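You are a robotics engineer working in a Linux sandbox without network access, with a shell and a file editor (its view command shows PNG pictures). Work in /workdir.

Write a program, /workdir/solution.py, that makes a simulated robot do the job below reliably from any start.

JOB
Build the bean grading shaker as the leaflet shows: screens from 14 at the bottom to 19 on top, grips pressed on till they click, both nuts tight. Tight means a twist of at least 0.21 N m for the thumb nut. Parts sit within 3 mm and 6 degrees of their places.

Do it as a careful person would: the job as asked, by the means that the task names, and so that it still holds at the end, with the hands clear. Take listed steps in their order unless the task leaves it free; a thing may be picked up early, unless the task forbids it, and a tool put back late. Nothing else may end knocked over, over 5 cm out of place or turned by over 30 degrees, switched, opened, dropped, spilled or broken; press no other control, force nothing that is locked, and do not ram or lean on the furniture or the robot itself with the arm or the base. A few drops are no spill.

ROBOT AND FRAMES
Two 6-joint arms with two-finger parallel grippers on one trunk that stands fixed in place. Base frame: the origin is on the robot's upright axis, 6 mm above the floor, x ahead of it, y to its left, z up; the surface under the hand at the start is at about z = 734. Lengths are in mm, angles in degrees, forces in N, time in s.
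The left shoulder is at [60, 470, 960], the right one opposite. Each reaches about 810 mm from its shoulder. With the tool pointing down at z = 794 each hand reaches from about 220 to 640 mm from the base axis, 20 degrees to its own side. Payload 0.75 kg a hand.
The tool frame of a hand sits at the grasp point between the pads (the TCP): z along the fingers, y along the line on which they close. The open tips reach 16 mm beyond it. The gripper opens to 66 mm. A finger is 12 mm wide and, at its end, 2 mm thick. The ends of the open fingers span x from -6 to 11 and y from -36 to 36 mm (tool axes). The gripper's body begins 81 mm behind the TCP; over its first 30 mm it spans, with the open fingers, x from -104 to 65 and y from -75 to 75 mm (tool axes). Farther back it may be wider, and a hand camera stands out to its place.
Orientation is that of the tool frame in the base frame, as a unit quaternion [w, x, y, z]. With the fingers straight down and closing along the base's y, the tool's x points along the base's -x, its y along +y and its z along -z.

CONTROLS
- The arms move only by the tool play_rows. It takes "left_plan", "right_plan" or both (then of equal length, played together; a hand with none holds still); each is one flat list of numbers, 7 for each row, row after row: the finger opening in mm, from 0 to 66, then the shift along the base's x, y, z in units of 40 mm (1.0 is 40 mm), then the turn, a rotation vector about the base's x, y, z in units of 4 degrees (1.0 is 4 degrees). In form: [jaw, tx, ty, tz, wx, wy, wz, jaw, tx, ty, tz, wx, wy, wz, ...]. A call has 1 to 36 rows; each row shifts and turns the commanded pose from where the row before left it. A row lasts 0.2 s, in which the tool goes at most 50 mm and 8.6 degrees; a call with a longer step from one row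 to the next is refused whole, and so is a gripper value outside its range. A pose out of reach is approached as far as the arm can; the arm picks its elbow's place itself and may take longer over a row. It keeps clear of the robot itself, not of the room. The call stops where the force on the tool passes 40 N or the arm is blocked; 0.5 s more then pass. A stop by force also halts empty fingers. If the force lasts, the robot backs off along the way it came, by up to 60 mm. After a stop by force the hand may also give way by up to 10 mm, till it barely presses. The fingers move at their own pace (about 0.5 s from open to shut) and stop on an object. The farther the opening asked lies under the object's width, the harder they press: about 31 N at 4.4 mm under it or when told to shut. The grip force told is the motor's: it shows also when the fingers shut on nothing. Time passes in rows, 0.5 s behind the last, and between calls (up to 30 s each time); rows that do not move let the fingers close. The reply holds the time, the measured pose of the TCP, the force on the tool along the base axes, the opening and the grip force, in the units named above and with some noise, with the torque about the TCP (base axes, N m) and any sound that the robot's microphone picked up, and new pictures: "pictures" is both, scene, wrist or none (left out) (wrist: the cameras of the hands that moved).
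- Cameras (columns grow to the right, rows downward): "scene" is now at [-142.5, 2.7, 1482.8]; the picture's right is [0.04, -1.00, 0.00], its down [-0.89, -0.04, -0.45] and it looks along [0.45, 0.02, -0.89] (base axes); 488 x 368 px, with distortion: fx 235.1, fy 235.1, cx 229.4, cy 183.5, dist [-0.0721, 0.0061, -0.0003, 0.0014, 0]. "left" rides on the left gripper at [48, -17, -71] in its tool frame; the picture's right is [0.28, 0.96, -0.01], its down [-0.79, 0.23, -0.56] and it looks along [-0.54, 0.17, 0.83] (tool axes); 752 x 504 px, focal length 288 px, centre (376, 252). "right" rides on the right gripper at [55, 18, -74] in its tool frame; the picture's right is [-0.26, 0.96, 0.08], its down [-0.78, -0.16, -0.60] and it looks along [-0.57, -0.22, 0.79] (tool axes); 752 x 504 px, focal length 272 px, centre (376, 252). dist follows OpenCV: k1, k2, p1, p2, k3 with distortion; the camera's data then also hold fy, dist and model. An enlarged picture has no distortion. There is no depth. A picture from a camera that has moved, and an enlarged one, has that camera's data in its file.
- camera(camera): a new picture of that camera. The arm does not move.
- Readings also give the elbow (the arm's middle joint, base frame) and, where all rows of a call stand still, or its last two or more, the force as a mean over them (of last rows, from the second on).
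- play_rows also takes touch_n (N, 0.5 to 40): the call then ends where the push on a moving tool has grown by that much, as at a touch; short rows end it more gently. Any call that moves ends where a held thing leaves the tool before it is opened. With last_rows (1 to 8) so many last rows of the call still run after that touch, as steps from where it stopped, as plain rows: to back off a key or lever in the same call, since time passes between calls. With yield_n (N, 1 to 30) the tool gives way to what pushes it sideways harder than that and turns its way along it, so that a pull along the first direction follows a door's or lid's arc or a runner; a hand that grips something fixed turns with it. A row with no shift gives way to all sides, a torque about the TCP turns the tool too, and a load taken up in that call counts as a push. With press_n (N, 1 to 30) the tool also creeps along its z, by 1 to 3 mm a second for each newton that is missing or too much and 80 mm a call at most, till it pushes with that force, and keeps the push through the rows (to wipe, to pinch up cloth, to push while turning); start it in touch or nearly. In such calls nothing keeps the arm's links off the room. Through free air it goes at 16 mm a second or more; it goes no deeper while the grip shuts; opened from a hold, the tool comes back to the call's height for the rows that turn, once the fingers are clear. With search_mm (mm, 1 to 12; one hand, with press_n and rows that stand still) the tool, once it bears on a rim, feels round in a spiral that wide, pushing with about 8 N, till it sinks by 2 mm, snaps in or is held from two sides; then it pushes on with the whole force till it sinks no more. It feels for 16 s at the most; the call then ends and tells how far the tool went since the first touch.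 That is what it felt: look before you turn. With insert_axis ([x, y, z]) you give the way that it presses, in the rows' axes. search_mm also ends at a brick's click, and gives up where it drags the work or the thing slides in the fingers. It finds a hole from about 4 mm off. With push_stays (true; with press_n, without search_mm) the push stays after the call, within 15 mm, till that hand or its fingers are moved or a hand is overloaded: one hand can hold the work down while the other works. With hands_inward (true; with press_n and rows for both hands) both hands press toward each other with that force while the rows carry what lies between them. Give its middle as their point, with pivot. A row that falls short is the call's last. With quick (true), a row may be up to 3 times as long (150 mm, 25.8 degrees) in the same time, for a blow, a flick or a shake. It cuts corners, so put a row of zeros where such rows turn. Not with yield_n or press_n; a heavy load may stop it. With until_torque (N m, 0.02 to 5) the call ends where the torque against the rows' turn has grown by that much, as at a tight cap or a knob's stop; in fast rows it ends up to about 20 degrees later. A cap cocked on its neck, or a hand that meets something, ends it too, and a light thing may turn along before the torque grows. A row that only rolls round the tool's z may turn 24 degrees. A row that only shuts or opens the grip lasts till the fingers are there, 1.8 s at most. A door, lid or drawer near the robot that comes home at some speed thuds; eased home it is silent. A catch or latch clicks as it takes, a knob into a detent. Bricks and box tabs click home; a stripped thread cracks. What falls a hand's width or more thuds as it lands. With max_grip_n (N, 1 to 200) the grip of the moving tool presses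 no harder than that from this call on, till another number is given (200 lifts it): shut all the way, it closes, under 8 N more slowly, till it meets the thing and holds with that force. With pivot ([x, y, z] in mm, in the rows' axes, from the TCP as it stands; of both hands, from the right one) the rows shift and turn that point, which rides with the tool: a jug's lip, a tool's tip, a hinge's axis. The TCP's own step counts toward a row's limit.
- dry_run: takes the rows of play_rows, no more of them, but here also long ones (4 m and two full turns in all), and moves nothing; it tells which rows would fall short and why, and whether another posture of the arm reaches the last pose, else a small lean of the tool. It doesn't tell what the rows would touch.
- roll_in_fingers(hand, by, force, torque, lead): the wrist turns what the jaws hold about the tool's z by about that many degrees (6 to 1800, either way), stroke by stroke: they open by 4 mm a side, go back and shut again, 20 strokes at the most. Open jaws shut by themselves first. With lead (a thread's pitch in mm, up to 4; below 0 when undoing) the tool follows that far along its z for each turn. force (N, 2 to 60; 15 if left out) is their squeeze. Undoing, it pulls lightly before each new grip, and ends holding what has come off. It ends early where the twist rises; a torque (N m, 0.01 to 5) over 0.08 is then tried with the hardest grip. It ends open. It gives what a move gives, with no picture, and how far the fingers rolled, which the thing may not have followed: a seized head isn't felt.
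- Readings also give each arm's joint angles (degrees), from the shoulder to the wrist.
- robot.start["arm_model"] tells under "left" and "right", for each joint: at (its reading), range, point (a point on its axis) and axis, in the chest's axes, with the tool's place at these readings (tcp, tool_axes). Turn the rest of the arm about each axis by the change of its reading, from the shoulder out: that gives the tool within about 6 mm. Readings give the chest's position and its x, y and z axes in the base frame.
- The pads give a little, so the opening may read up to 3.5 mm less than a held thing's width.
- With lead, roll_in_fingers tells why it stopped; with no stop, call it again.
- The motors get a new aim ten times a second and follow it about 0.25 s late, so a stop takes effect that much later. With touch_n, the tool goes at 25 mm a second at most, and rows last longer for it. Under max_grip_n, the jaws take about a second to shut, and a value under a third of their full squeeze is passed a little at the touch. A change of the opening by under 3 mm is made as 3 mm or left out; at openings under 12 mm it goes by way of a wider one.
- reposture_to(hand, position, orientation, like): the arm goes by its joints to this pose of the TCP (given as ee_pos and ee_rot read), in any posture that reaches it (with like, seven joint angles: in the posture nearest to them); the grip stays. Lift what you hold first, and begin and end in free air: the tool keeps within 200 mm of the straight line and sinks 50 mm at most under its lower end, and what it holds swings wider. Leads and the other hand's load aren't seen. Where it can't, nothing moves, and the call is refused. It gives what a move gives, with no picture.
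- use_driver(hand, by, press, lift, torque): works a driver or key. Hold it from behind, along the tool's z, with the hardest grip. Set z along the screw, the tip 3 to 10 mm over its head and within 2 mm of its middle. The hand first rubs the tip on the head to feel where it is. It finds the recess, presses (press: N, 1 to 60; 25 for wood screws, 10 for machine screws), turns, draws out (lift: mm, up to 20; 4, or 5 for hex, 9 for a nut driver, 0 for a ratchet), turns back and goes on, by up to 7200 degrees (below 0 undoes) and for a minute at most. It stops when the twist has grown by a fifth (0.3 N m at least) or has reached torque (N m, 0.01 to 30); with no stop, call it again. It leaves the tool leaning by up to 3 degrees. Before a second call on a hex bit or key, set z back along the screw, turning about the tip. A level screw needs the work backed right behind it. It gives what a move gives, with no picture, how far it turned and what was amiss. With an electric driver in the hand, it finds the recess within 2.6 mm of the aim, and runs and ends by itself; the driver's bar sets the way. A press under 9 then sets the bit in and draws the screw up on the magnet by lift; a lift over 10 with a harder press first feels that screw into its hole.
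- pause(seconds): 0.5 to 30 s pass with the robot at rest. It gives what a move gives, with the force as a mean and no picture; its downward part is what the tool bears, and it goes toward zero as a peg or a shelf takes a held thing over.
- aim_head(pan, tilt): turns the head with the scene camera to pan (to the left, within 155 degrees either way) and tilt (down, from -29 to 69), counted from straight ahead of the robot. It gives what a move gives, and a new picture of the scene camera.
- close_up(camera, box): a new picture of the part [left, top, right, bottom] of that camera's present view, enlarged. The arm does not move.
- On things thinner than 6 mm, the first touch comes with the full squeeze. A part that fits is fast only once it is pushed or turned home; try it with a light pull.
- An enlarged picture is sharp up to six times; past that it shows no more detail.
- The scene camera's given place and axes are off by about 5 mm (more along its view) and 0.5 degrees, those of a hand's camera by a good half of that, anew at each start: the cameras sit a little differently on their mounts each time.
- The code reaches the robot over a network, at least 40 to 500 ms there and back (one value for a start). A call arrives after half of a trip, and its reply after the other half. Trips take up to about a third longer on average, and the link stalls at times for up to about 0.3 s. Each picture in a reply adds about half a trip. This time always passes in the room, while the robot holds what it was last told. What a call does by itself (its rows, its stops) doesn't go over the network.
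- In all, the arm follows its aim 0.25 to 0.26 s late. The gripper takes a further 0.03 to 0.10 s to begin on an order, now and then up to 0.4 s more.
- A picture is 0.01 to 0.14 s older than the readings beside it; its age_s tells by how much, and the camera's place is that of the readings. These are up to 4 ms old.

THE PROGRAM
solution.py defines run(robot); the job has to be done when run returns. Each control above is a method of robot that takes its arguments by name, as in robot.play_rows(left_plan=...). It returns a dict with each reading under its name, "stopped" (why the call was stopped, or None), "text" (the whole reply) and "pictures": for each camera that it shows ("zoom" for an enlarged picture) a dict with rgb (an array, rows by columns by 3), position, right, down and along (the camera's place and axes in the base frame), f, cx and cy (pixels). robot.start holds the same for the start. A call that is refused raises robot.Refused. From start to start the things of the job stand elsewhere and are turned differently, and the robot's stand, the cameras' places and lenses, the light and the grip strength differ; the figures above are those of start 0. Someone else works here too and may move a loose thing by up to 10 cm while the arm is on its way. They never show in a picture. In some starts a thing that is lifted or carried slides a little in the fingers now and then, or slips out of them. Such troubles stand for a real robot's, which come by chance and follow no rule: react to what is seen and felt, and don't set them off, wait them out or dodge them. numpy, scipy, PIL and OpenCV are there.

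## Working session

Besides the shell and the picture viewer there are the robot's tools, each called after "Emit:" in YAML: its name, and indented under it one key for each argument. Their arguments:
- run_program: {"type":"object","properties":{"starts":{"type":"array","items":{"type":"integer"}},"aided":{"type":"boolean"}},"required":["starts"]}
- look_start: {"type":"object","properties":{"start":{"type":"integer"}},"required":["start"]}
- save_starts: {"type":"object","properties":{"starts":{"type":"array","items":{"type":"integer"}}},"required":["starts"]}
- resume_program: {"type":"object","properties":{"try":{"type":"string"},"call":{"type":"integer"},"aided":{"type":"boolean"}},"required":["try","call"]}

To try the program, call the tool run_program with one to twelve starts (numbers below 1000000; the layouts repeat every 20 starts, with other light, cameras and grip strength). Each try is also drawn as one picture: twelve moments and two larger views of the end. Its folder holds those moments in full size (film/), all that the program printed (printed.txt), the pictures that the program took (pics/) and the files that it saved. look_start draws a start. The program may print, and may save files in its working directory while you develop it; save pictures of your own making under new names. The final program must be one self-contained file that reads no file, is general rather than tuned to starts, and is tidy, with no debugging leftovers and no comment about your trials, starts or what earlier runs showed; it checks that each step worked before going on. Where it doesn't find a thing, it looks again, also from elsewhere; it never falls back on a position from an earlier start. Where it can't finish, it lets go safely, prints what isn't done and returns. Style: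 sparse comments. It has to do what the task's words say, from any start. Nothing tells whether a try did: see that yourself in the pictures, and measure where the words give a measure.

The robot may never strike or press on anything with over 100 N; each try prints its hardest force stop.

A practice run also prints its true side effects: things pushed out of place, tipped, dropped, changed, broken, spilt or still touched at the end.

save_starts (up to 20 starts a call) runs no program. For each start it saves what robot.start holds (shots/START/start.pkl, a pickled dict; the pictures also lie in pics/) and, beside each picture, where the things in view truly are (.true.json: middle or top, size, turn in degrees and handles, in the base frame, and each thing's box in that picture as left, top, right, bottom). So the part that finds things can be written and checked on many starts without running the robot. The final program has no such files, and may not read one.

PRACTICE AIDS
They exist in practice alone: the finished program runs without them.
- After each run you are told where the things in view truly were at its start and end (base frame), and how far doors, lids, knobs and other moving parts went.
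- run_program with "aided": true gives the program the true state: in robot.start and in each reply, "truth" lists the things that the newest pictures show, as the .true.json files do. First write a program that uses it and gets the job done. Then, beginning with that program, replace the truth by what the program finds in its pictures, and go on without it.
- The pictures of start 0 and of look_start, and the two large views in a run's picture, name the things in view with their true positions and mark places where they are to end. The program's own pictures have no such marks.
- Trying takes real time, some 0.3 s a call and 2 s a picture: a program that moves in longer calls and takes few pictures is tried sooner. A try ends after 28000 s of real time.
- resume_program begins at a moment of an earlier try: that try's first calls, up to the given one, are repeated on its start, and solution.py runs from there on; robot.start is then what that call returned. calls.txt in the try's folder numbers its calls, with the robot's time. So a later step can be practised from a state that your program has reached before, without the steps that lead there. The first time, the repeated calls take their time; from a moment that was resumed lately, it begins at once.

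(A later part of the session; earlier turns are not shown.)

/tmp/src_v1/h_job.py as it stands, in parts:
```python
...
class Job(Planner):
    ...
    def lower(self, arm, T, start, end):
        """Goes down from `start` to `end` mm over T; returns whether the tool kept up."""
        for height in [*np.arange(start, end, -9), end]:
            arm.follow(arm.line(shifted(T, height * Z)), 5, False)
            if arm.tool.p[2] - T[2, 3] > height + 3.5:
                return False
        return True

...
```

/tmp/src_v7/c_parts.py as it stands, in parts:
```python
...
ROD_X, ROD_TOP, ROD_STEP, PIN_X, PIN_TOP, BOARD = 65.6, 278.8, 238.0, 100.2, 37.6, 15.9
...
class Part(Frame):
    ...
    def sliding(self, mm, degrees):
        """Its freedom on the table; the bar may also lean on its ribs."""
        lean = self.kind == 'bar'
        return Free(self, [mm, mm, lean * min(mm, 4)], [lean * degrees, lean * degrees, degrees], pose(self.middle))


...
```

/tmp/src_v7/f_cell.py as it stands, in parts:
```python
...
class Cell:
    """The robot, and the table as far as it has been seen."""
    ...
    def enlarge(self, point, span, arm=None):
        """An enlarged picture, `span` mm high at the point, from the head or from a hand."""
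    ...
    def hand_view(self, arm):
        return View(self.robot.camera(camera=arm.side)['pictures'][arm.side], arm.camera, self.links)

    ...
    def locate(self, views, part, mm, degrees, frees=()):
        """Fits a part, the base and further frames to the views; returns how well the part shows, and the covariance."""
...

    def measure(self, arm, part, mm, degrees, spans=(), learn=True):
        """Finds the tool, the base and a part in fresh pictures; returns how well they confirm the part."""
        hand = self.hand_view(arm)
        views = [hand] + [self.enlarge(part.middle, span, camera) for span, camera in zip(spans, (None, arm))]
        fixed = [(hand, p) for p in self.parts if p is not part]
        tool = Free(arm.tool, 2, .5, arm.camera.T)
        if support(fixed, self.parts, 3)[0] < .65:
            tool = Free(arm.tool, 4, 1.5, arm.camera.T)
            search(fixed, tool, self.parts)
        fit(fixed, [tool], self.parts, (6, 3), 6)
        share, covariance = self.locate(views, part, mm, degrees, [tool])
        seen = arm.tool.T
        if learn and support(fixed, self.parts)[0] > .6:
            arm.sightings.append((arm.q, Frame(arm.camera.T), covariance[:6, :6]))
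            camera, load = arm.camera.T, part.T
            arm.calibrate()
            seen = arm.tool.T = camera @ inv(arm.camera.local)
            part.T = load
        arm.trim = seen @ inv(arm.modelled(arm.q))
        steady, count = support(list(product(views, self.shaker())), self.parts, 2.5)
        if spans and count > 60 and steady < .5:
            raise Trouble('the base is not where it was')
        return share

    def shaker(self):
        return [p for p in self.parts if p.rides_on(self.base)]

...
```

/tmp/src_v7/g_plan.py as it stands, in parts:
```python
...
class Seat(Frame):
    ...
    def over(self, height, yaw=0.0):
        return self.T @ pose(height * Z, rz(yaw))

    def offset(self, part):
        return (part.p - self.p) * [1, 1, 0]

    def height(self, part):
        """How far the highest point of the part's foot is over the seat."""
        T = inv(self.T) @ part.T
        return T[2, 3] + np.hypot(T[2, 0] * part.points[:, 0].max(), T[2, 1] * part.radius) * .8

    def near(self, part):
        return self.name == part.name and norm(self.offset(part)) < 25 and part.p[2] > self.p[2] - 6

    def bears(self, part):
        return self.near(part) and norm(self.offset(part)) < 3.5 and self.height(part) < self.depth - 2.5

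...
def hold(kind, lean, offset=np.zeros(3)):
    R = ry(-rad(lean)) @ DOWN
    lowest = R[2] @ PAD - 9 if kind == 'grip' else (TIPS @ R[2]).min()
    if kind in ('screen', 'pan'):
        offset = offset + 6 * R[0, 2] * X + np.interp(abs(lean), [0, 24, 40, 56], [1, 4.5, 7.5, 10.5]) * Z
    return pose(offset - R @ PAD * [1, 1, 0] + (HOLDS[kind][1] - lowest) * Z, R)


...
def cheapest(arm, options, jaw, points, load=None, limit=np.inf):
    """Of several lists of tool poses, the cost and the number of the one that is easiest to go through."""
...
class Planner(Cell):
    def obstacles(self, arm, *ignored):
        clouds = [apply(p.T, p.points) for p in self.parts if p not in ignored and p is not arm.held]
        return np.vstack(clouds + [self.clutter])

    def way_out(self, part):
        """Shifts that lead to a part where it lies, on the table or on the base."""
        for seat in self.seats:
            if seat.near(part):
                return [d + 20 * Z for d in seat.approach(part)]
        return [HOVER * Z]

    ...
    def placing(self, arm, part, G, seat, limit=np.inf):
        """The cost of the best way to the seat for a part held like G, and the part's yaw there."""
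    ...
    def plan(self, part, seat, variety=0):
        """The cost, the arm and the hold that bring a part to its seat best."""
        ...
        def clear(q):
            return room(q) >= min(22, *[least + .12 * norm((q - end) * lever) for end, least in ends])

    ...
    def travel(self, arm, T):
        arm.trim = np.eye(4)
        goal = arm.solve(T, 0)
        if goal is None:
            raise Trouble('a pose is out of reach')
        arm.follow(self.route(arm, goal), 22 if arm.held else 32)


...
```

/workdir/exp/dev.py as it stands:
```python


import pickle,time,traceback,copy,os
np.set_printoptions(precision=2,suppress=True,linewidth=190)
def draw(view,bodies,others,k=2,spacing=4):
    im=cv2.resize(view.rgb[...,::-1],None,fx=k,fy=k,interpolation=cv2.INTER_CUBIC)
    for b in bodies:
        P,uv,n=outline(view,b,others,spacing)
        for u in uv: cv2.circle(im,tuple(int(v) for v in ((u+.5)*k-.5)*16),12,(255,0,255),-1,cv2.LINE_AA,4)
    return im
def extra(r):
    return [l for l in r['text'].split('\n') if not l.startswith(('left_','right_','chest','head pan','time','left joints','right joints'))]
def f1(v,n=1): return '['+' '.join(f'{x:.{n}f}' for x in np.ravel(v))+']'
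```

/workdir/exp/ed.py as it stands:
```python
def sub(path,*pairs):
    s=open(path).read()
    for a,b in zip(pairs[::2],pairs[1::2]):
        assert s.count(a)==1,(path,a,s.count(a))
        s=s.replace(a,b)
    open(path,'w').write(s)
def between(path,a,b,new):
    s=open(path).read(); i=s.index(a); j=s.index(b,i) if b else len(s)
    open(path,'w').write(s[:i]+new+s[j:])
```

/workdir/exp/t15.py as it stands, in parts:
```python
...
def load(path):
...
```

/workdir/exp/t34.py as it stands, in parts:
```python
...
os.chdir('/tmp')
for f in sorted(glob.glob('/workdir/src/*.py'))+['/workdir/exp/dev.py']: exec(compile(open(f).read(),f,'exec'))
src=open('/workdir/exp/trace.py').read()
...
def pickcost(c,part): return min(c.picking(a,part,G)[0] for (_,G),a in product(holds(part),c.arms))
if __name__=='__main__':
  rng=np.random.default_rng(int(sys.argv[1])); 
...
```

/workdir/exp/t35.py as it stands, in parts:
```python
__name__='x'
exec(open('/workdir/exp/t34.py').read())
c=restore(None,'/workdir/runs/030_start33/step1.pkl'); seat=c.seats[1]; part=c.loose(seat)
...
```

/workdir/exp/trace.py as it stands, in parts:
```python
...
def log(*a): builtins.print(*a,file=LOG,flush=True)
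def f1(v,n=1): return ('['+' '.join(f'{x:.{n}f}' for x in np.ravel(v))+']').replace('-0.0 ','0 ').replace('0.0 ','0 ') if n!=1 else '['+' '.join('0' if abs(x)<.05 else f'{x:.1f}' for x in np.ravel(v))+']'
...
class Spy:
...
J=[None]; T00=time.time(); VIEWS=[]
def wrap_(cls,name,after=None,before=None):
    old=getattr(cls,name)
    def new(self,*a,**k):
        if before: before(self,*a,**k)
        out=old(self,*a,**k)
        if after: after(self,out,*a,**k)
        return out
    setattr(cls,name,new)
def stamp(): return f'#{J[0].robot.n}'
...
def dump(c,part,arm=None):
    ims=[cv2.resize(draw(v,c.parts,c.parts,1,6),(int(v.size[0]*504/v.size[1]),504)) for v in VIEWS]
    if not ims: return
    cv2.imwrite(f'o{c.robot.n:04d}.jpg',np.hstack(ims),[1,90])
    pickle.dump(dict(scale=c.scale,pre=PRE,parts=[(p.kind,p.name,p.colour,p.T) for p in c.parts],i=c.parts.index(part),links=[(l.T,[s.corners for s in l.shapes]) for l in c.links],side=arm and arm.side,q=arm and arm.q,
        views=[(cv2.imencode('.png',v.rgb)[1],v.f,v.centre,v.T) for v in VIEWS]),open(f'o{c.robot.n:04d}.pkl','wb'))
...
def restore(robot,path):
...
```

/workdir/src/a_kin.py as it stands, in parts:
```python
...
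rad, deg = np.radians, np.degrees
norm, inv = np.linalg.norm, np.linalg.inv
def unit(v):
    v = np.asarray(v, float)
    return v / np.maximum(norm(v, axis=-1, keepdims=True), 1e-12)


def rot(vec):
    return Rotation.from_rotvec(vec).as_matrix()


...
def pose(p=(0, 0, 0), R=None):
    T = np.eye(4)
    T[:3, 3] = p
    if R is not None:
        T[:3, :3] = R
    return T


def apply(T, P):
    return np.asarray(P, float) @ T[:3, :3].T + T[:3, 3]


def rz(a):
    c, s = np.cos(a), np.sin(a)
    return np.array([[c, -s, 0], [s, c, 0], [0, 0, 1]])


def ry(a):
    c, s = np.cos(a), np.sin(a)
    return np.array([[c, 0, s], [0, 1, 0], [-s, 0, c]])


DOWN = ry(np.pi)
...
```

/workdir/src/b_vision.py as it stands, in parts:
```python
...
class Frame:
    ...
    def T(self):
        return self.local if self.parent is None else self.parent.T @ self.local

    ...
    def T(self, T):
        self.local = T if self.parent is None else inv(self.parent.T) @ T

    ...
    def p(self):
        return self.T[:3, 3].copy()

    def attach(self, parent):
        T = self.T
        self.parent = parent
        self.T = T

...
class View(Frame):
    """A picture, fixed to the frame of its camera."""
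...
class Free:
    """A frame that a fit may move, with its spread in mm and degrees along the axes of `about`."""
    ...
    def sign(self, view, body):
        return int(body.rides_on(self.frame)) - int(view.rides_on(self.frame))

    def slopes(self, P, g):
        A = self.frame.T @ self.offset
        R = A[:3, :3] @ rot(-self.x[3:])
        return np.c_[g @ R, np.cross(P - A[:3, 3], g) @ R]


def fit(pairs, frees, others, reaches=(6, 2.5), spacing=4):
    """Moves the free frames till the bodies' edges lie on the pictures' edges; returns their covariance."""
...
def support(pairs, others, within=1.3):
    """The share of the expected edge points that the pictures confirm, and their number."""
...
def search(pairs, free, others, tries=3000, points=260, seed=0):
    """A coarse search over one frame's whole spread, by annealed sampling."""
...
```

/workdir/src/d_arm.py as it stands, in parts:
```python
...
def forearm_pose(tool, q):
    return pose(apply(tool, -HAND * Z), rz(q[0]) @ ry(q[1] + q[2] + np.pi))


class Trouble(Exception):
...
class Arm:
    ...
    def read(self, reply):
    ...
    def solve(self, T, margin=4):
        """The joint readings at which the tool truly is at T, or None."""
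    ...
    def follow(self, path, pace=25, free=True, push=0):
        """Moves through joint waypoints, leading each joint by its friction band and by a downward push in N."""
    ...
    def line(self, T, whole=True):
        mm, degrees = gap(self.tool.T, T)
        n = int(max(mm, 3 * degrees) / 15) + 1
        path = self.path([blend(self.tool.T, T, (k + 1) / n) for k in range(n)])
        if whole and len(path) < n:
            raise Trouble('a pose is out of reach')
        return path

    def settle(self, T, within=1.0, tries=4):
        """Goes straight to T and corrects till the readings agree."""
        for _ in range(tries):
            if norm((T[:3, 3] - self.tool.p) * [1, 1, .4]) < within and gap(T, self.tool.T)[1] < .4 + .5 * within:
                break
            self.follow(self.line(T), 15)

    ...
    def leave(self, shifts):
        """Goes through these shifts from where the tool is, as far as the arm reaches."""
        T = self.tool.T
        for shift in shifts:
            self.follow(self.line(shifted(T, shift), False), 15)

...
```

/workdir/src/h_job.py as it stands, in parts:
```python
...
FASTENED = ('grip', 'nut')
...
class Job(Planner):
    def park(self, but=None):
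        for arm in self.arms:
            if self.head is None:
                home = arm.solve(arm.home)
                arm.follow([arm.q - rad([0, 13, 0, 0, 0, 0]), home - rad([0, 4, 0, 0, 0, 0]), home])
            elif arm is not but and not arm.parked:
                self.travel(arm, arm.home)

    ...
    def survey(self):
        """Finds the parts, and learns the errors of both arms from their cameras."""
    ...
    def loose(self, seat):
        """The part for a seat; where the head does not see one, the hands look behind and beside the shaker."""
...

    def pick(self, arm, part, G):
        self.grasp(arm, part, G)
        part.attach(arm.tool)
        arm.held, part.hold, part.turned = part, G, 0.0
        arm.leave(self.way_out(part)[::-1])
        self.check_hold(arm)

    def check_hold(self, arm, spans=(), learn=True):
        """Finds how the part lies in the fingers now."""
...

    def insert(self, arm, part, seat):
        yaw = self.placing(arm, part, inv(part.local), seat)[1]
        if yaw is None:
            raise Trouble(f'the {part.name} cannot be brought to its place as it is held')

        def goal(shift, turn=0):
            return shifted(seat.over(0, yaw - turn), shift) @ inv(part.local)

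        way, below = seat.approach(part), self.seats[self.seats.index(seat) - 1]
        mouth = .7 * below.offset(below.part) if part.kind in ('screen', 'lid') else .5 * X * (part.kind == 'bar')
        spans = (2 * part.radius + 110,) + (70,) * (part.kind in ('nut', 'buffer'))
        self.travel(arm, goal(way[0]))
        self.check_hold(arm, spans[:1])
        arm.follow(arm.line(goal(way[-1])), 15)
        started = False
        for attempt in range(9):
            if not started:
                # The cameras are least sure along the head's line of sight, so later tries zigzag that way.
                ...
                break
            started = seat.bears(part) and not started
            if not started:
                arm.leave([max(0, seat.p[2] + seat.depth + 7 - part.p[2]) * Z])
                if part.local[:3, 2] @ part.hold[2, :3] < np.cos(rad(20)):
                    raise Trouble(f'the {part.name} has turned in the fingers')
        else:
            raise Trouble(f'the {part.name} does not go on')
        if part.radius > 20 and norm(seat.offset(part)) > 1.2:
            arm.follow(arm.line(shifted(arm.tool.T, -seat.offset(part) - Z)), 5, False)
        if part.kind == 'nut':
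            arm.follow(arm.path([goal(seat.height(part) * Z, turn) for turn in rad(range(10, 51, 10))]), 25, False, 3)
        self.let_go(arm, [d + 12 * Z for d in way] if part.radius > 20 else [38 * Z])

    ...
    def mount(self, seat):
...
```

```bash
cd /workdir && ls runs/*/step10.pkl | tr '\n' ' '; cat > exp/t37.py <<'E'
exec(open('/workdir/exp/t34.py').read().split("if __name__")[0])
def edge_candidates(view,uv,n,reach,keep=5): return np.zeros((len(uv),1)),np.ones((len(uv),1))*.6
def put(a,T):
    a.q=a.solve(T,-5); a.tool.T=T; a.forearm.T=forearm_pose(T,a.q)
def zoom(c,camera,point,span):
    z=unit(point-camera.p); x=unit(np.cross(z,Z+.01*X)); R=np.c_[x,np.cross(z,x),z]
    f=min(368*norm(point-camera.p)/span,1410); v=View(dict(rgb=np.zeros((368,488,3),np.uint8),f=f,cx=244,cy=184),camera,c.links); v.T=pose(camera.p,R); return v
def spread(c,a,part,seat,side):
    views=[View(dict(rgb=np.zeros((504,752,3),np.uint8),f=280,cx=376,cy=252),a.camera,c.links),zoom(c,c.head,part.middle,135)]
    frees=[Free(a.tool,2,.5,a.camera.T),Free(part,3,[4,9,4],pose(part.middle,a.tool.T[:3,:3])),c.base.sliding(1.5,.7)]
    pairs=[(views[0],part)]+[(views[1],p) for p in c.parts]
    if side:
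        v=zoom(c,a.other.camera,part.middle,135); pairs+=[(v,p) for p in c.parts]; frees.append(Free(a.other.tool,1,.2,a.other.camera.T))
    C=fit(pairs,frees,c.parts,(3,)); out=[]
    for s in(-1,1):
        P=np.tile(apply(part.T,s*ROD_X*X),(3,1)); J=np.hstack([k*f.slopes(P,np.eye(3)) for f,k in zip(frees,(1,1,-1,0))]); out.append(np.sqrt(np.diag(J@C@J.T)))
    return np.array(out)
if __name__=='__main__':
  for f in sys.argv[1:]:
    c=restore(None,'/workdir/'+f); seat=c.seats[10]; part=c.loose(seat); cost,a,G=c.plan(part,seat)
    if a is None: print(f,'none'); continue
    yaw=c.placing(a,part,G,seat)[1]; part.T=seat.over(seat.depth+7,yaw); put(a,part.T@G); part.attach(a.tool); a.held=part
    for fr,sg in zip(a.fingers,(-1,1)): fr.local=pose(sg*Y*12.5)
    w=a.other; print(f,f1(c.base.p,0),f1(c.base.T[:2,0],2),a.side,f'cost {cost:.1f} lean {deg(np.arccos(-G[2,2])):.0f} off {G[0,3]:.0f}',f1(spread(c,a,part,seat,False),2))
    spot=seat.p+seat.depth*Z; axis=seat.T[:3,0]*np.sign(seat.T[1,0])*w.sign; pts=c.obstacles(w)
    for e in (-5,10,25,40):
        row=''
        for az in (-30,-15,0,15,30,45):
            u=np.cos(rad(e))*rz(rad(az)*w.sign)@axis+np.sin(rad(e))*Z; opts=[]
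            for d in (250,330):
                for yaw in range(0,360,20):
                  for lean in range(0,100,15):
                    for roll in (0,-30,30,-60,60):
                        R=rz(rad(yaw))@ry(-rad(lean))@rz(rad(roll))@DOWN; v=-R.T@u
                        if v@unit([-.45,0,.89])>np.cos(rad(22)): opts.append([pose(spot+d*u-R@w.mount[:3,3],R)])
            k,i=cheapest(w,opts,66,pts)
            if i is None: row+='     ---      '; continue
            put(w,opts[i][0]); row+=f' {k:4.1f} {f1(spread(c,a,part,seat,True)[:,0]*100,0):8s}'
        print(f'{e:3d}',row)
E
export OPENBLAS_NUM_THREADS=1; python3 exp/t37.py runs/031_start43/step10.pkl runs/031_start44/step10.pkl runs/031_start32/step10.pkl runs/030_start39/step10.pkl runs/028_start46/step10.pkl
```

```text
runs/017_start21/step10.pkl runs/019_start13/step10.pkl runs/019_start21/step10.pkl runs/019_start7/step10.pkl runs/022_start22/step10.pkl runs/022_start26/step10.pkl runs/022_start34/step10.pkl runs/025_start23/step10.pkl runs/025_start24/step10.pkl runs/025_start25/step10.pkl runs/025_start28/step10.pkl runs/025_start29/step10.pkl runs/025_start30/step10.pkl runs/025_start31/step10.pkl runs/025_start35/step10.pkl runs/028_start33/step10.pkl runs/028_start46/step10.pkl runs/028_start49/step10.pkl runs/028_start54/step10.pkl runs/030_start36/step10.pkl runs/030_start37/step10.pkl runs/030_start38/step10.pkl runs/030_start39/step10.pkl runs/030_start49/step10.pkl runs/031_start32/step10.pkl runs/031_start33/step10.pkl runs/031_start38/step10.pkl runs/031_start43/step10.pkl runs/031_start44/step10.pkl runs/031_start45/step10.pkl runs/031_start43/step10.pkl [414 25 738] [-0.04 -1.00] left cost 3.9 lean 32 off -45 [1.15 0.20 0.94 1.33 0.20 1.06]
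 -5   0.2 [31 30]   0.0 [113 131]  0.0 [33 16]   0.0 [21 34]   0.0 [79 27]   0.0 [73 33] 
 10   0.0 [113 131]  0.0 [38 24]   0.0 [113 131]  0.0 [71 27]   0.0 [78 35]   0.0 [147 161]
 25   0.5 [24 20]   0.0 [23 17]   0.0 [87 19]   0.0 [80 21]   0.0 [91 33]   0.0 [94 57] 
 40      ---        1.4 [23 28]   0.1 [39 34]   0.0 [26 30]   0.0 [37 35]   0.0 [54 49] 
runs/031_start44/step10.pkl [446 -131 738] [-0.09 -1.00] right cost 1.6 lean 24 off -44 [1.07 0.22 0.82 1.26 0.24 0.96]
 -5   2.4 [30 48]   0.0 [49 17]   0.0 [29 21]   0.0 [42 20]   0.1 [72 25]   0.0 [27 43] 
 10   6.0 [106 125]  0.0 [27 41]   0.0 [28 16]   0.0 [52 22]   0.0 [81 26]   0.0 [53 63] 
 25      ---        1.6 [22 17]   0.0 [34 16]   0.0 [42 19]   0.0 [40 28]   0.0 [37 54] 
 40      ---           ---           ---        2.1 [24 25]   1.0 [36 28]   0.2 [47 40] 
runs/031_start32/step10.pkl [491 -61 738] [0.22 -0.98] left cost 5.0 lean 52 off -44 [1.33 0.33 1.01 1.31 0.30 0.96]
 -5      ---        0.7 [96 88]   0.0 [94 80]   0.0 [74 49]   0.0 [23 22]   0.0 [35 24] 
 10      ---        0.3 [38 21]   0.0 [133 131]  0.0 [77 27]   0.0 [47 22]   0.0 [29 32] 
 25      ---        2.5 [24 18]   0.0 [51 16]   0.0 [77 18]   0.0 [73 28]   0.0 [71 36] 
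 40      ---           ---        2.0 [41 29]   0.1 [35 29]   0.0 [46 25]   0.0 [59 32] 
runs/030_start39/step10.pkl [469 -56 738] [-0.11 -0.99] left cost 5.0 lean 52 off -44 [1.38 0.34 1.07 1.73 0.37 1.34]
 -5   0.0 [31 68]   0.0 [98 138]  0.0 [28 15]   0.0 [25 25]   0.0 [33 23]   0.1 [27 30] 
 10   0.0 [32 75]   0.0 [34 63]   0.0 [136 171]  0.0 [38 23]   0.0 [61 40]   0.0 [66 65] 
 25   0.0 [28 20]   0.0 [79 19]   0.0 [93 92]   0.0 [138 173]  0.0 [135 171]  0.0 [83 57] 
 40   2.8 [23 23]   0.1 [23 26]   0.0 [48 37]   0.0 [34 31]   0.0 [68 31]   0.0 [64 51] 
runs/028_start46/step10.pkl [457 -3 738] [0.02 -1.00] right cost 3.2 lean 44 off 47 [1.51 0.25 1.15 1.38 0.25 1.07]
 -5   0.3 [85 29]   0.0 [105 42]  0.0 [14 55]   0.0 [17 25]   0.1 [21 39]   0.0 [31 65] 
 10   0.0 [103 76]  0.0 [17 26]   0.0 [149 136]  0.0 [33 43]   0.0 [49 61]   0.0 [95 121]
 25   0.3 [20 26]   0.0 [17 38]   0.0 [16 36]   0.0 [150 136]  0.0 [30 88]   0.0 [46 91] 
 40   6.1 [22 23]   0.6 [29 26]   0.0 [36 49]   0.0 [29 27]   0.0 [32 34]   0.0 [44 66] 
```

```bash
cd /workdir && cat > exp/t38.py <<'E'
exec(open('/workdir/exp/t37.py').read().split("if __name__=='__main__':\n  for f")[0])
res={}
for f in sorted(glob.glob('/workdir/runs/0[23][0158]_*/step10.pkl'))[int(sys.argv[1])::2]:
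    c=restore(None,f); seat=c.seats[10]
    if not [p for p in c.parts if p.kind=='bar']: continue
    part=c.loose(seat); cost,a,G=c.plan(part,seat)
    if a is None: print(f,'none'); continue
    yaw=c.placing(a,part,G,seat)[1]; part.T=seat.over(seat.depth+7,yaw); put(a,part.T@G); part.attach(a.tool); a.held=part
    for fr,sg in zip(a.fingers,(-1,1)): fr.local=pose(sg*Y*12.5)
    w=a.other
    for fr,sg in zip(w.fingers,(-1,1)): fr.local=pose(sg*Y*33)
    spot=seat.p+seat.depth*Z; axis=seat.T[:3,0]*np.sign(seat.T[1,0])*w.sign; pts=c.obstacles(w)
    for e in (-12,-6,0,25,35):
        for az in (-20,-10,0,10,20,30):
            u=np.cos(rad(e))*rz(rad(az)*w.sign)@axis+np.sin(rad(e))*Z; opts=[]
            for d in (260,330):
                for dy in (-15,0,15):
                    R=rz(np.arctan2(-u[1],-u[0])+rad(dy))@ry(-rad(68-e))@DOWN
                    opts.append([pose(spot+d*u-R@w.mount[:3,3],R)])
            k,i=cheapest(w,opts,66,pts)
            if i is not None: put(w,opts[i][0])
            res.setdefault((e,az),[]).append((min(k,9),spread(c,a,part,seat,True)[:,0].max() if i is not None else np.nan))
pickle.dump(res,open(f'/tmp/r{sys.argv[1]}.pkl','wb'))
E
export OPENBLAS_NUM_THREADS=1; python3 exp/t38.py 0 & python3 exp/t38.py 1; wait; python3 -c "
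import pickle,numpy as np
a,b=[pickle.load(open(f'/tmp/r{i}.pkl','rb')) for i in (0,1)]
for k in a:
    r=np.array(a[k]+b[k]); print(k,len(r),'cost med %.1f max %.1f n>3 %d | spread med %.2f max %.2f'%(np.median(r[:,0]),r[:,0].max(),(r[:,0]>3).sum(),np.nanmedian(r[:,1]),np.nanmax(r[:,1])))
"
```

```text
(-12, -20) 23 cost med 0.1 max 9.0 n>3 3 | spread med 0.32 max 0.92
(-12, -10) 23 cost med 0.0 max 4.2 n>3 1 | spread med 0.25 max 0.56
(-12, 0) 23 cost med 0.0 max 0.2 n>3 0 | spread med 0.29 max 0.33
(-12, 10) 23 cost med 0.2 max 0.6 n>3 0 | spread med 0.20 max 0.21
(-12, 20) 23 cost med 0.6 max 2.1 n>3 0 | spread med 0.21 max 0.23
(-12, 30) 23 cost med 2.5 max 9.0 n>3 10 | spread med 0.23 max 0.26
(-6, -20) 23 cost med 0.0 max 9.0 n>3 6 | spread med 0.32 max 0.59
(-6, -10) 23 cost med 0.0 max 5.8 n>3 1 | spread med 0.29 max 0.36
(-6, 0) 23 cost med 0.0 max 0.1 n>3 0 | spread med 0.29 max 0.31
(-6, 10) 23 cost med 0.0 max 0.3 n>3 0 | spread med 0.22 max 0.23
(-6, 20) 23 cost med 0.3 max 1.1 n>3 0 | spread med 0.24 max 0.25
(-6, 30) 23 cost med 1.3 max 9.0 n>3 7 | spread med 0.25 max 0.28
(0, -20) 23 cost med 0.0 max 9.0 n>3 7 | spread med 0.32 max 0.40
(0, -10) 23 cost med 0.0 max 9.0 n>3 1 | spread med 0.33 max 0.37
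(0, 0) 23 cost med 0.0 max 0.3 n>3 0 | spread med 0.32 max 0.36
(0, 10) 23 cost med 0.0 max 0.0 n>3 0 | spread med 0.28 max 0.30
(0, 20) 23 cost med 0.0 max 0.3 n>3 0 | spread med 0.28 max 0.31
(0, 30) 23 cost med 0.3 max 2.5 n>3 0 | spread med 0.27 max 0.30
(25, -20) 23 cost med 9.0 max 9.0 n>3 20 | spread med 0.25 max 0.27
(25, -10) 23 cost med 1.2 max 9.0 n>3 7 | spread med 0.25 max 0.32
(25, 0) 23 cost med 0.0 max 9.0 n>3 4 | spread med 0.41 max 0.47
(25, 10) 23 cost med 0.0 max 1.1 n>3 0 | spread med 0.28 max 0.41
(25, 20) 23 cost med 0.0 max 0.0 n>3 0 | spread med 0.39 max 0.60
(25, 30) 23 cost med 0.0 max 0.0 n>3 0 | spread med 0.48 max 0.71
(35, -20) 23 cost med 9.0 max 9.0 n>3 21 | spread med 0.23 max 0.24
(35, -10) 23 cost med 9.0 max 9.0 n>3 20 | spread med 0.25 max 0.30
(35, 0) 23 cost med 2.5 max 9.0 n>3 11 | spread med 0.42 max 0.48
(35, 10) 23 cost med 0.6 max 9.0 n>3 5 | spread med 0.33 max 0.36
(35, 20) 23 cost med 0.0 max 4.1 n>3 2 | spread med 0.40 max 0.46
(35, 30) 23 cost med 0.0 max 2.1 n>3 0 | spread med 0.48 max 0.57
```

```bash
cd /workdir && cat > /tmp/p.py <<'E'
exec(open('exp/ed.py').read())
between('src/f_cell.py','    def measure(self','        seen = arm.tool.T\n','''    def orient(self, arm, pairs):
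        """Corrects the tool's pose by what its camera sees; returns the freedom that is left to it."""
        tool = Free(arm.tool, 2, .5, arm.camera.T)
        if support(pairs, self.parts, 3)[0] < .65:
            tool = Free(arm.tool, 4, 1.5, arm.camera.T)
            search(pairs, tool, self.parts)
        fit(pairs, [tool], self.parts, (6, 3), 6)
        return tool

    def measure(self, arm, part, mm, degrees, spans=(), learn=True):
        """Finds the tool, the base and a part in fresh pictures; returns how well they confirm the part."""
        hand = self.hand_view(arm)
        views = [hand] + [self.enlarge(part.middle, span, camera) for span, camera in zip(spans, (None, arm))]
        fixed = [(hand, p) for p in self.parts if p is not part]
        frees = [self.orient(arm, fixed)]
        if spans and not arm.other.parked:
            views.append(self.enlarge(part.middle, spans[0] + 40, arm.other))
            frees.append(self.orient(arm.other, [(views[-1], p) for p in self.shaker()]))
        share, covariance = self.locate(views, part, mm, degrees, frees)
''')
sub('src/h_job.py','''    def pick(self, arm, part, G):
''','''    def level(self, arm):
        """Raises the low end of a bar that hangs askew on the rods, where it would jam."""
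        part = arm.held
        for seat in self.seats:
            if part.kind == 'bar' and seat.near(part):
                R = rot(np.cross(part.T[:3, 2], Z)) @ part.T[:3, :3]
                T = pose(seat.p + seat.offset(part) + (seat.height(part) + 2) * Z, R)
                arm.follow(arm.line(T @ inv(part.local), False), 5, False)

    def lift(self, arm):
        self.level(arm)
        arm.leave(self.way_out(arm.held)[::-1])

    def pick(self, arm, part, G):
''','''        arm.leave(self.way_out(part)[::-1])
        self.check_hold(arm)
''','''        self.lift(arm)
        self.check_hold(arm)
''','''                arm.leave(self.way_out(part)[::-1])
''','''                self.lift(arm)
                self.park(arm)
''','''    def insert(self''','''    def watch(self, arm, seat):
        """Brings the free hand's camera beside a seat, as the head alone cannot tell depth from height."""
        axis, options = seat.T[:3, 0] * np.sign(seat.T[1, 0]) * arm.sign, []
        for distance in (280, 330):
            out = rz(rad(16) * arm.sign) @ axis
            R = rz(np.arctan2(-out[1], -out[0])) @ ry(-rad(70)) @ DOWN
            options.append([pose(seat.p + 20 * Z + distance * out - R @ arm.mount[:3, 3], R)])
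        i = cheapest(arm, options, 66, self.obstacles(arm))[1]
        if i is not None:
            arm.jaw = 66
            self.travel(arm, options[i][0])
            self.orient(arm, list(product([self.hand_view(arm)], self.shaker())))

    def insert(self''')
between('src/h_job.py',"        mouth = .7 * below","        if part.radius > 20 and norm(seat.offset(part)) > 1.2",'''        mouth = .7 * below.offset(below.part) if part.kind in ('screen', 'lid') else 0 * X
        spans = (2 * part.radius + 110,) + (70,) * (part.kind in ('nut', 'buffer'))
        self.travel(arm, goal(way[0]))
        self.check_hold(arm, spans[:1])
        arm.follow(arm.line(goal(way[-1])), 15)
        bar, started = part.kind == 'bar', 0
        if bar:
            self.watch(arm.other, seat)
        for attempt in range(12 if bar else 9):
            if not started:
                # The cameras are least sure along the head's line of sight, so later tries zigzag that way.
                aim = mouth + attempt * ((.15 if bar else .35) * (-1) ** attempt * X + self.rng.normal() * .08 * Y)
                turn = self.rng.normal() * rad(.1) * attempt
                arm.settle(goal(aim + (seat.depth + 7) * Z, turn), 1.5)
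                self.check_hold(arm, spans)
                arm.settle(goal(aim + (seat.depth + 3) * Z, turn), .7)
            else:
                aim, turn = mouth + .2 * (aim - mouth), turn / 2
            end = seat.depth - 8 if part.kind == 'nut' else seat.depth - 6 if bar and not started else -3
            arm.lower(goal(aim, turn), min(seat.depth, seat.height(part)) - 5, end, 7 if started else 4)
            self.check_hold(arm, spans, False)
            if seat.bears(part) and seat.height(part) < (12 if part.kind in FASTENED else 3):
                break
            started = (started + 1) % (4 if bar else 2) * seat.bears(part)
            self.level(arm)
            if not started:
                arm.leave([max(0, seat.p[2] + seat.depth + 7 - part.p[2]) * Z])
                if part.local[:3, 2] @ part.hold[2, :3] < np.cos(rad(20)):
                    raise Trouble(f'the {part.name} has turned in the fingers')
        else:
            raise Trouble(f'the {part.name} does not go on')
''')
E
python3 /tmp/p.py && cat > exp/e22.py <<'E'
def run(robot):
    c=Job(Spy(robot)); c.survey()
    gone=[p for p in c.parts if p.kind in ('screen','pan','lid','grip')]
    old=Cell.measure
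    def measure(self,arm,part,*a,**k):
        parts=self.parts
        if arm.held and c.seats[10].near(part): self.parts=[p for p in parts if p not in gone]
        try: return old(self,arm,part,*a,**k)
        finally: self.parts=parts
    Cell.measure=measure
    wrap_(Job,'watch',lambda c,o,a,s:dump(c,c.base),lambda *a:VIEWS.clear())
    try: c.mount(c.seats[10])
    except Trouble as t: print(t)
    log(stamp(),'END',f'(t{c.robot.t:.0f} w{time.time()-T00:.0f})')
E
sh mk.sh e22
```

```text
(no output)
```

Emit:
run_program:
  starts: [60,43,44,71]
  aided: true

```text
start 60: the program ran to its end; ended at 159 s after 85 calls; force stops 0; side effects: none; picture: runs/035_start60/film.png
truly, at the start (base frame, mm): catch pan middle [294.0, -318.0, 752.0], turned -164.0 degrees; blue grading screen middle [619.0, 103.0, 752.0], turned -118.0 degrees; red grading screen middle [392.0, -402.0, 752.0], turned -101.0 degrees; yellow grading screen middle [597.0, -71.0, 752.0], turned -127.0 degrees; green grading screen middle [574.0, -216.0, 752.0], turned -89.0 degrees; black grading screen middle [487.0, 224.0, 752.0], turned -119.0 degrees; white grading screen middle [543.0, -340.0, 752.0], turned -98.0 degrees; shaker lid middle [402.0, 89.0, 750.0], turned -110.0 degrees; clamp bar middle [362.0, -72.0, 749.0], turned -104.0 degrees; rubber buffer middle [490.0, 97.0, 742.0], turned -22.0 degrees; rubber buffer middle [604.0, -433.0, 742.0], turned 111.0 degrees; thumb nut middle [609.0, 256.0, 742.0], turned -86.0 degrees; shaker grip middle [392.0, 248.0, 749.0], turned -11.0 degrees; thumb nut middle [556.0, -497.0, 742.0], turned -180.0 degrees; shaker grip middle [409.0, -496.0, 749.0], turned -127.0 degrees; wooden ribs middle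 [359.0, -69.0, 738.0], turned -97.0 degrees
truly, at the end (base frame, mm): catch pan middle [294.0, -318.0, 752.0], turned -164.0 degrees; blue grading screen middle [619.0, 103.0, 752.0], turned -118.0 degrees; red grading screen middle [392.0, -402.0, 752.0], turned -101.0 degrees; yellow grading screen middle [597.0, -71.0, 752.0], turned -127.0 degrees; green grading screen middle [574.0, -216.0, 752.0], turned -89.0 degrees; black grading screen middle [487.0, 224.0, 752.0], turned -119.0 degrees; white grading screen middle [543.0, -340.0, 752.0], turned -98.0 degrees; shaker lid middle [402.0, 89.0, 750.0], turned -110.0 degrees; clamp bar middle [454.0, -107.0, 987.0], turned -100.0 degrees; rubber buffer middle [490.0, 97.0, 742.0], turned -22.0 degrees; rubber buffer middle [604.0, -433.0, 742.0], turned 111.0 degrees; thumb nut middle [609.0, 256.0, 742.0], turned -86.0 degrees; shaker grip middle [392.0, 248.0, 749.0], turned -11.0 degrees; thumb nut middle [556.0, -497.0, 742.0], turned -180.0 degrees; shaker grip middle [409.0, -496.0, 749.0], turned -127.0 degrees; sweeper brush middle [412.0, 391.0, 755.0], turned -133.0 degrees

start 43: the program ran to its end; ended at 163 s after 88 calls; force stops 0; side effects: none; picture: runs/035_start43/film.png
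truly, at the start (base frame, mm): catch pan middle [349.0, -172.0, 766.0], turned -68.0 degrees; blue grading screen middle [589.0, 189.0, 766.0], turned -113.0 degrees; red grading screen middle [386.0, -356.0, 766.0], turned 17.0 degrees; yellow grading screen middle [558.0, 55.0, 766.0], turned 79.0 degrees; green grading screen middle [577.0, -69.0, 766.0], turned -106.0 degrees; black grading screen middle [495.0, 324.0, 766.0], turned -72.0 degrees; white grading screen middle [493.0, -172.0, 766.0], turned -100.0 degrees; shaker lid middle [349.0, 233.0, 765.0], turned -83.0 degrees; clamp bar middle [315.0, 71.0, 763.0], turned -107.0 degrees; rubber buffer middle [603.0, 308.0, 757.0], turned 146.0 degrees; rubber buffer middle [567.0, -303.0, 757.0], turned -99.0 degrees; thumb nut middle [581.0, 385.0, 757.0], turned -14.0 degrees; shaker grip middle [457.0, 406.0, 764.0], turned 4.0 degrees; thumb nut middle [526.0, -304.0, 757.0], turned -90.0 degrees; shaker grip middle [280.0, -330.0, 764.0], turned -85.0 degrees; shaker base middle [424.0, 21.0, 892.0], turned -92.0 degrees
truly, at the end (base frame, mm): catch pan middle [349.0, -172.0, 766.0], turned -68.0 degrees; blue grading screen middle [589.0, 189.0, 766.0], turned -113.0 degrees; red grading screen middle [386.0, -356.0, 766.0], turned 17.0 degrees; yellow grading screen middle [558.0, 55.0, 766.0], turned 79.0 degrees; green grading screen middle [577.0, -69.0, 766.0], turned -106.0 degrees; black grading screen middle [495.0, 324.0, 766.0], turned -72.0 degrees; white grading screen middle [493.0, -172.0, 766.0], turned -100.0 degrees; shaker lid middle [349.0, 233.0, 765.0], turned -83.0 degrees; clamp bar middle [424.0, 21.0, 1000.0], turned -92.0 degrees; rubber buffer middle [603.0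, 308.0, 757.0], turned 146.0 degrees; rubber buffer middle [567.0, -303.0, 757.0], turned -99.0 degrees; thumb nut middle [581.0, 385.0, 757.0], turned -14.0 degrees; shaker grip middle [457.0, 406.0, 764.0], turned 4.0 degrees; thumb nut middle [526.0, -304.0, 757.0], turned -90.0 degrees; shaker grip middle [280.0, -330.0, 764.0], turned -85.0 degrees; stirring paddle middle [318.0, 476.0, 774.0], turned -92.0 degrees

start 44: the program ran to its end; ended at 152 s after 83 calls; force stops 0; side effects: none; picture: runs/035_start44/film.png
truly, at the start (base frame, mm): catch pan middle [320.0, -316.0, 766.0], turned -71.0 degrees; blue grading screen middle [622.0, 79.0, 766.0], turned 150.0 degrees; red grading screen middle [459.0, -437.0, 766.0], turned -82.0 degrees; yellow grading screen middle [588.0, -76.0, 766.0], turned -100.0 degrees; green grading screen middle [579.0, -204.0, 766.0], turned -112.0 degrees; black grading screen middle [460.0, 226.0, 766.0], turned 81.0 degrees; white grading screen middle [521.0, -336.0, 766.0], turned -97.0 degrees; shaker lid middle [393.0, 76.0, 764.0], turned -87.0 degrees; clamp bar middle [344.0, -118.0, 763.0], turned 100.0 degrees; rubber buffer middle [563.0, 196.0, 756.0], turned -166.0 degrees; thumb nut middle [624.0, 196.0, 756.0], turned -92.0 degrees; shaker grip middle [339.0, 172.0, 763.0], turned 36.0 degrees; thumb nut middle [628.0, -412.0, 756.0], turned 46.0 degrees; shaker grip middle [323.0, -516.0, 763.0], turned -119.0 degrees; shaker base middle [439.0, -131.0, 891.0], turned -95.0 degrees; wooden ribs middle [328.0, -124.0, 752.0], turned -96.0 degrees
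truly, at the end (base frame, mm): catch pan middle [320.0, -316.0, 766.0], turned -71.0 degrees; blue grading screen middle [622.0, 79.0, 766.0], turned 150.0 degrees; red grading screen middle [459.0, -437.0, 766.0], turned -82.0 degrees; yellow grading screen middle [588.0, -76.0, 766.0], turned -100.0 degrees; green grading screen middle [579.0, -204.0, 766.0], turned -112.0 degrees; black grading screen middle [460.0, 226.0, 766.0], turned 81.0 degrees; white grading screen middle [521.0, -336.0, 766.0], turned -97.0 degrees; shaker lid middle [393.0, 76.0, 764.0], turned -87.0 degrees; clamp bar middle [440.0, -131.0, 1000.0], turned -95.0 degrees; rubber buffer middle [563.0, 196.0, 756.0], turned -166.0 degrees; rubber buffer middle [554.0, -422.0, 756.0], turned 110.0 degrees; thumb nut middle [624.0, 196.0, 756.0], turned -92.0 degrees; shaker grip middle [339.0, 172.0, 763.0], turned 36.0 degrees; thumb nut middle [628.0, -412.0, 756.0], turned 46.0 degrees; shaker grip middle [323.0, -516.0, 763.0], turned -119.0 degrees; stirring paddle middle [339.0, 489.0, 772.0], turned -68.0 degrees

start 71: the program ran to its end; ended at 149 s after 83 calls; force stops 0; side effects: none; picture: runs/035_start71/film.png
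truly, at the start (base frame, mm): catch pan middle [346.0, 75.0, 753.0], turned -79.0 degrees; blue grading screen middle [585.0, 102.0, 753.0], turned -92.0 degrees; red grading screen middle [449.0, -451.0, 753.0], turned -75.0 degrees; yellow grading screen middle [589.0, -51.0, 753.0], turned -82.0 degrees; green grading screen middle [597.0, -200.0, 753.0], turned -64.0 degrees; black grading screen middle [413.0, 231.0, 753.0], turned -123.0 degrees; white grading screen middle [506.0, -334.0, 753.0], turned -112.0 degrees; shaker lid middle [356.0, -331.0, 751.0], turned -54.0 degrees; clamp bar middle [326.0, -149.0, 749.0], turned -122.0 degrees; rubber buffer middle [721.0, 226.0, 744.0], turned 14.0 degrees; thumb nut middle [580.0, 281.0, 744.0], turned -67.0 degrees; shaker grip middle [316.0, 236.0, 751.0], turned 20.0 degrees; thumb nut middle [598.0, -339.0, 744.0], turned 126.0 degrees; shaker grip middle [294.0, -395.0, 751.0], turned 20.0 degrees; shaker base middle [430.0, -138.0, 872.0], turned -97.0 degrees; wooden ribs middle [311.0, -135.0, 740.0], turned -82.0 degrees
truly, at the end (base frame, mm): catch pan middle [346.0, 75.0, 753.0], turned -79.0 degrees; blue grading screen middle [585.0, 102.0, 753.0], turned -92.0 degrees; red grading screen middle [449.0, -451.0, 753.0], turned -75.0 degrees; yellow grading screen middle [589.0, -51.0, 753.0], turned -82.0 degrees; green grading screen middle [597.0, -200.0, 753.0], turned -64.0 degrees; black grading screen middle [413.0, 231.0, 753.0], turned -123.0 degrees; white grading screen middle [506.0, -334.0, 753.0], turned -112.0 degrees; shaker lid middle [356.0, -331.0, 751.0], turned -54.0 degrees; clamp bar middle [430.0, -138.0, 974.0], turned 83.0 degrees; rubber buffer middle [721.0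, 226.0, 744.0], turned 14.0 degrees; rubber buffer middle [592.0, -497.0, 744.0], turned -153.0 degrees; thumb nut middle [580.0, 281.0, 744.0], turned -67.0 degrees; shaker grip middle [316.0, 236.0, 751.0], turned 20.0 degrees; thumb nut middle [598.0, -339.0, 744.0], turned 126.0 degrees; shaker grip middle [294.0, -395.0, 751.0], turned 20.0 degrees; stirring paddle middle [322.0, 498.0, 761.0], turned -86.0 degrees
```

```bash
cd /workdir; for s in 60 43 44 71; do echo == $s; sed -n '/shut/,$p' runs/035_start$s/log.txt | cut -c1-170; ls runs/035_start$s/*.jpg | xargs -n1 basename | tr '\n' ' '; done
```

```text
== 60
#48  shut 25.3 32.9
#50 see 0.99 tool [0.3 0 0.2][0.2 -0.1 0] part [-0.1 0 1.9][-1.3 -1.2 0.1] base [0 0.2] 
#53 see 0.98 tool [1.5 1.3 1.9][-0.2 0.1 -0.3] part [0.1 -0.7 -0.1][0.6 -0.5 0] base [1.3 -0.3] SEAT [1.7 2.0 75.2] [-0.4 -0.7] 
#60 see 0.95 tool [1.4 0.8 -1.5][-0.3 0.2 0.1] part [0 -0.3 0.3][0.3 -0.1 0] base [-0.4 -0.2] SEAT [1.8 0.8 46.6] [0.1 -0.1] 
#61  settle 1 [0.3 0 -1.6][0.1 0 0.1] q [35 24 64 19 78 134] b 0.2
#62  push 0 miss [0 0 -2.5][0 0.3 -0.1] F [12 9 4] t6 -0.02 w 25.3
#65 see 0.96 tool [0.2 0.5 0.1][0 0.1 -0.1] part [-0.1 -0.3 -0.2][0 0 0] base [0 0.2] SEAT [0 0 33.4] [0.4 0] 
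#66  push 0 miss [0.3 0.9 -0.2][0.1 0.1 0.2] F [-2 -2 -9] t6 -0.04 w 25.3
#67  push 0 miss [-0.1 0.3 -1.8][0.1 -0.1 0] F [17 12 3] t6 -0.00 w 25.3
#68  push 0 miss [0.1 -0.1 0.3][0.2 0 0.1] F [2 2 3] t6 -0.06 w 25.3
#69  push 0 miss [0.2 0.3 1.3][0.1 0.1 0] F [2 1 4] t6 -0.04 w 25.3
#70  push 0 miss [0.3 0.1 2.0][0 -0.1 0] F [3 3 4] t6 -0.02 w 25.3
#71  push 0 miss [0.7 0.4 3.5][0.1 -0.2 0] F [6 2 10] t6 -0.03 w 25.3
#74 see 0.97 tool [-0.4 -0.1 0.4][0.1 0.1 0] part [0.1 0.2 0.1][-0.5 -0.2 0.1] base [-0.5 0.2] SEAT [0.9 0.4 1.0] [-0.4 0.4] 
#84   base [-0.3 -0.4 0] 0.93
#85 SITS True SEAT [1.6 0.5 0] [0 0] [0.96] [454 -107 987] yaw -100.0 tilt 0
#85 END (t158 w172)
o0039.jpg o0053.jpg o0056.jpg o0060.jpg o0065.jpg o0074.jpg o0085.jpg survey.jpg == 43
#47  shut 25.1 27.4
#49 see 0.91 tool [0.5 -0.7 0.2][-0.2 0 0] part [2.0 0.6 0.4][-0.2 -0.6 -0.1] base [0.2 0.3] 
#52 see 0.96 tool [0.3 0.1 0.8][0.1 -0.2 0.2] part [0.3 -0.1 -0.1][0 -1.4 0] base [-0.2 1.0] SEAT [0.4 -1.6 74.1] [-1.5 -0.4] 
#60 see 0.96 tool [0.9 0 -1.1][0.2 0.2 0.1] part [0.3 -0.1 -0.1][0 -0.2 0] base [0.6 0.1] SEAT [0.5 -0.3 47.1] [0.2 -0.1] 
#64  settle 4 [-0.1 0.2 1.0][-0.1 -0.1 0] q [-37 24 66 -40 69 62] b 0.3
#65  push 0 miss [0 0 -0.6][-0.1 -0.1 -0.1] F [-5 4 -2] t6 -0.14 w 25.1
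#68 see 0.96 tool [0 -0.1 -0.3][0 0.3 0] part [-0.2 0.2 -0.4][1.4 0.5 -0.3] base [-0.2 -0.1] SEAT [-0.1 0.1 34.5] [0.7 -1.2] 
#69  push 0 miss [0.8 -0.3 -2.3][0.4 0.5 -0.1] F [16 -11 1] t6 -0.08 w 25.1
#70  push 0 miss [0.3 -0.1 -2.4][0.2 0.2 -0.3] F [16 -11 2] t6 -0.06 w 25.1
#71  push 0 miss [0.6 0 -1.1][0.3 0.1 0] F [17 -10 2] t6 -0.18 w 25.1
#72  push 0 miss [0.2 -0.3 1.4][-0.2 -0.2 -0.4] F [14 -9 1] t6 -0.13 w 25.1
#73  push 0 miss [0.4 -0.2 1.9][-0.1 0.1 -0.3] F [2 0 4] t6 -0.03 w 25.1
#74  push 0 miss [0.3 -0.4 3.2][-0.3 -0.1 -0.2] F [5 -3 8] t6 -0.14 w 25.1
#77 see 0.96 tool [-0.3 -0.8 0][-0.2 -0.2 0.2] part [-0.1 0.7 0.1][0.8 0.4 -0.1] base [0.4 0.1] SEAT [-0.4 -0.8 0.5] [0 -0.3] 
#87   base [-0.1 0 0] 0.97
#88 SITS True SEAT [0.4 -0.2 0] [0 0] [1.0] [424 21 1000] yaw -92.0 tilt 0
#88 END (t161 w174)
o0052.jpg o0055.jpg o0060.jpg o0068.jpg o0077.jpg o0088.jpg survey.jpg == 44
#44  shut 25.3 29.6
#46 see 0.98 tool [-0.6 0.2 0.5][0 -0.1 -0.2] part [0.3 2.0 0][0.1 -0.3 -0.3] base [-0.3 -0.3] 
#50 see 0.98 tool [1.7 1.7 2.0][-0.1 0.2 -0.4] part [0.5 2.5 0.9][-0.7 0.9 0.1] base [1.3 -0.2] SEAT [-0.1 6.3 75.4] [1.2 0.6] 
#57 see 0.96 tool [0.2 0.4 -0.3][-0.1 0 0] part [0 -0.3 -0.1][0.3 0.5 0.1] base [0 0] SEAT [-0.3 0.7 46.5] [0.6 -0.1] 
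#58  settle 1 [-0.4 -0.2 -1.0][0.2 0.2 0.1] q [32 18 71 23 77 128] b 0.3
#59  push 0 miss [0.1 -0.4 2.7][0 -0.1 0] F [9 4 4] t6 0.01 w 25.3
#62 see 0.96 tool [-0.5 -0.1 0.3][0 0 -0.1] part [0 -0.1 -0.2][-0.1 0 0] base [-0.5 0] SEAT [0.1 -0.6 38.8] [-0.1 0.2] 
#63  push 0 miss [-0.1 -0.4 1.5][0 0 0.1] F [-8 -4 -8] t6 0.03 w 25.3
#64  push 0 miss [0.1 -0.3 2.8][0.1 -0.1 0.2] F [4 1 4] t6 0.02 w 25.3
#65  push 0 miss [-0.2 -0.5 1.8][-0.2 0 0.2] F [3 0 5] t6 -0.00 w 25.3
#66  push 0 miss [0 0.4 1.5][0.2 0 0.2] F [1 0 3] t6 -0.02 w 25.3
#67  push 0 miss [0.3 -0.3 1.6][0 -0.1 -0.1] F [3 1 4] t6 0.06 w 25.3
#68  push 0 miss [-0.1 -0.6 1.6][0 0 -0.1] F [0 -1 2] t6 0.02 w 25.3
#69  push 0 miss [0.4 -0.2 4.2][0 -0.3 0] F [3 1 7] t6 0.06 w 25.3
#72 see 0.89 tool [0.6 0.6 -1.0][-0.1 0.1 0] part [-0.1 -0.4 0.2][-0.3 0.3 0] base [0.4 -0.1] SEAT [0.5 0.1 0.5] [0 0.3] 
#82   base [-0.2 0.1 0] 0.96
#83 SITS True SEAT [1.4 0 0] [0 0] [0.96] [440 -131 1000] yaw -95.0 tilt 0
#83 END (t151 w167)
o0050.jpg o0053.jpg o0057.jpg o0062.jpg o0072.jpg o0083.jpg survey.jpg == 71
#44  shut 23.6 23.9
#46 see 1.00 tool [0.7 0.8 -0.1][0 0 -0.2] part [1.8 0.7 -0.7][-0.6 0.4 0.4] base [0.7 -0.1] 
#49 see 1.00 tool [1.1 0.6 1.2][-0.5 0.2 -0.3] part [0.5 0.1 0.7][0.4 0.1 -0.1] base [-0.1 -0.4] SEAT [2.5 1.1 69.1] [0.8 0.2] 
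#57 see 0.98 tool [1.1 0.5 -0.8][0 0.2 0] part [0.2 -0.6 -0.2][0.2 0.4 0] base [-0.3 0] SEAT [2.2 -0.3 44.8] [0.7 0] 
#59  settle 2 [-0.4 -0.5 -0.3][-0.1 -0.3 0.2] q [37 17 75 14 75 134] b 0.4
#60  push 0 miss [-0.4 -0.6 0.2][0.1 -0.1 -0.1] F [6 5 5] t6 0.03 w 23.6
#63 see 0.98 tool [0.3 0 0.1][-0.1 0.1 0] part [0 -0.2 -0.1][-0.3 0 0] base [0.3 0] SEAT [-0.4 -0.9 33.5] [0 0.2] 
#64  push 0 miss [-0.4 -0.4 0.7][0.1 -0.2 0.1] F [7 6 -3] t6 0.01 w 23.6
#65  push 0 miss [-0.7 -1.2 2.0][0.1 -0.2 0.1] F [4 3 5] t6 0.04 w 23.6
#66  push 0 miss [-0.4 -0.9 2.4][0.2 -0.3 0.1] F [2 1 4] t6 -0.05 w 23.6
#67  push 0 miss [-0.3 -0.7 3.5][0.2 -0.4 -0.1] F [2 1 4] t6 0.03 w 23.6
#68  push 0 miss [-0.6 -1.1 3.2][0.2 -0.3 0] F [1 0 2] t6 0.04 w 23.6
#69  push 0 miss [-0.6 -1.2 4.0][0.2 -0.6 -0.1] F [3 1 6] t6 0.04 w 23.6
#72 see 0.98 tool [0.2 0.6 0.1][-0.1 0 -0.1] part [-0.1 -0.2 0.1][0.1 0.1 0] base [0.2 -0.2] SEAT [-0.4 -0.5 1.2] [-0.5 -0.2] 
#82   base [-0.7 0.2 0] 0.93
#83 SITS True SEAT [0.5 -0.5 0] [0 0] [0.99] [430 -138 974] yaw 83.0 tilt 0
#83 END (t148 w164)
o0049.jpg o0052.jpg o0057.jpg o0063.jpg o0072.jpg o0083.jpg survey.jpg 
```

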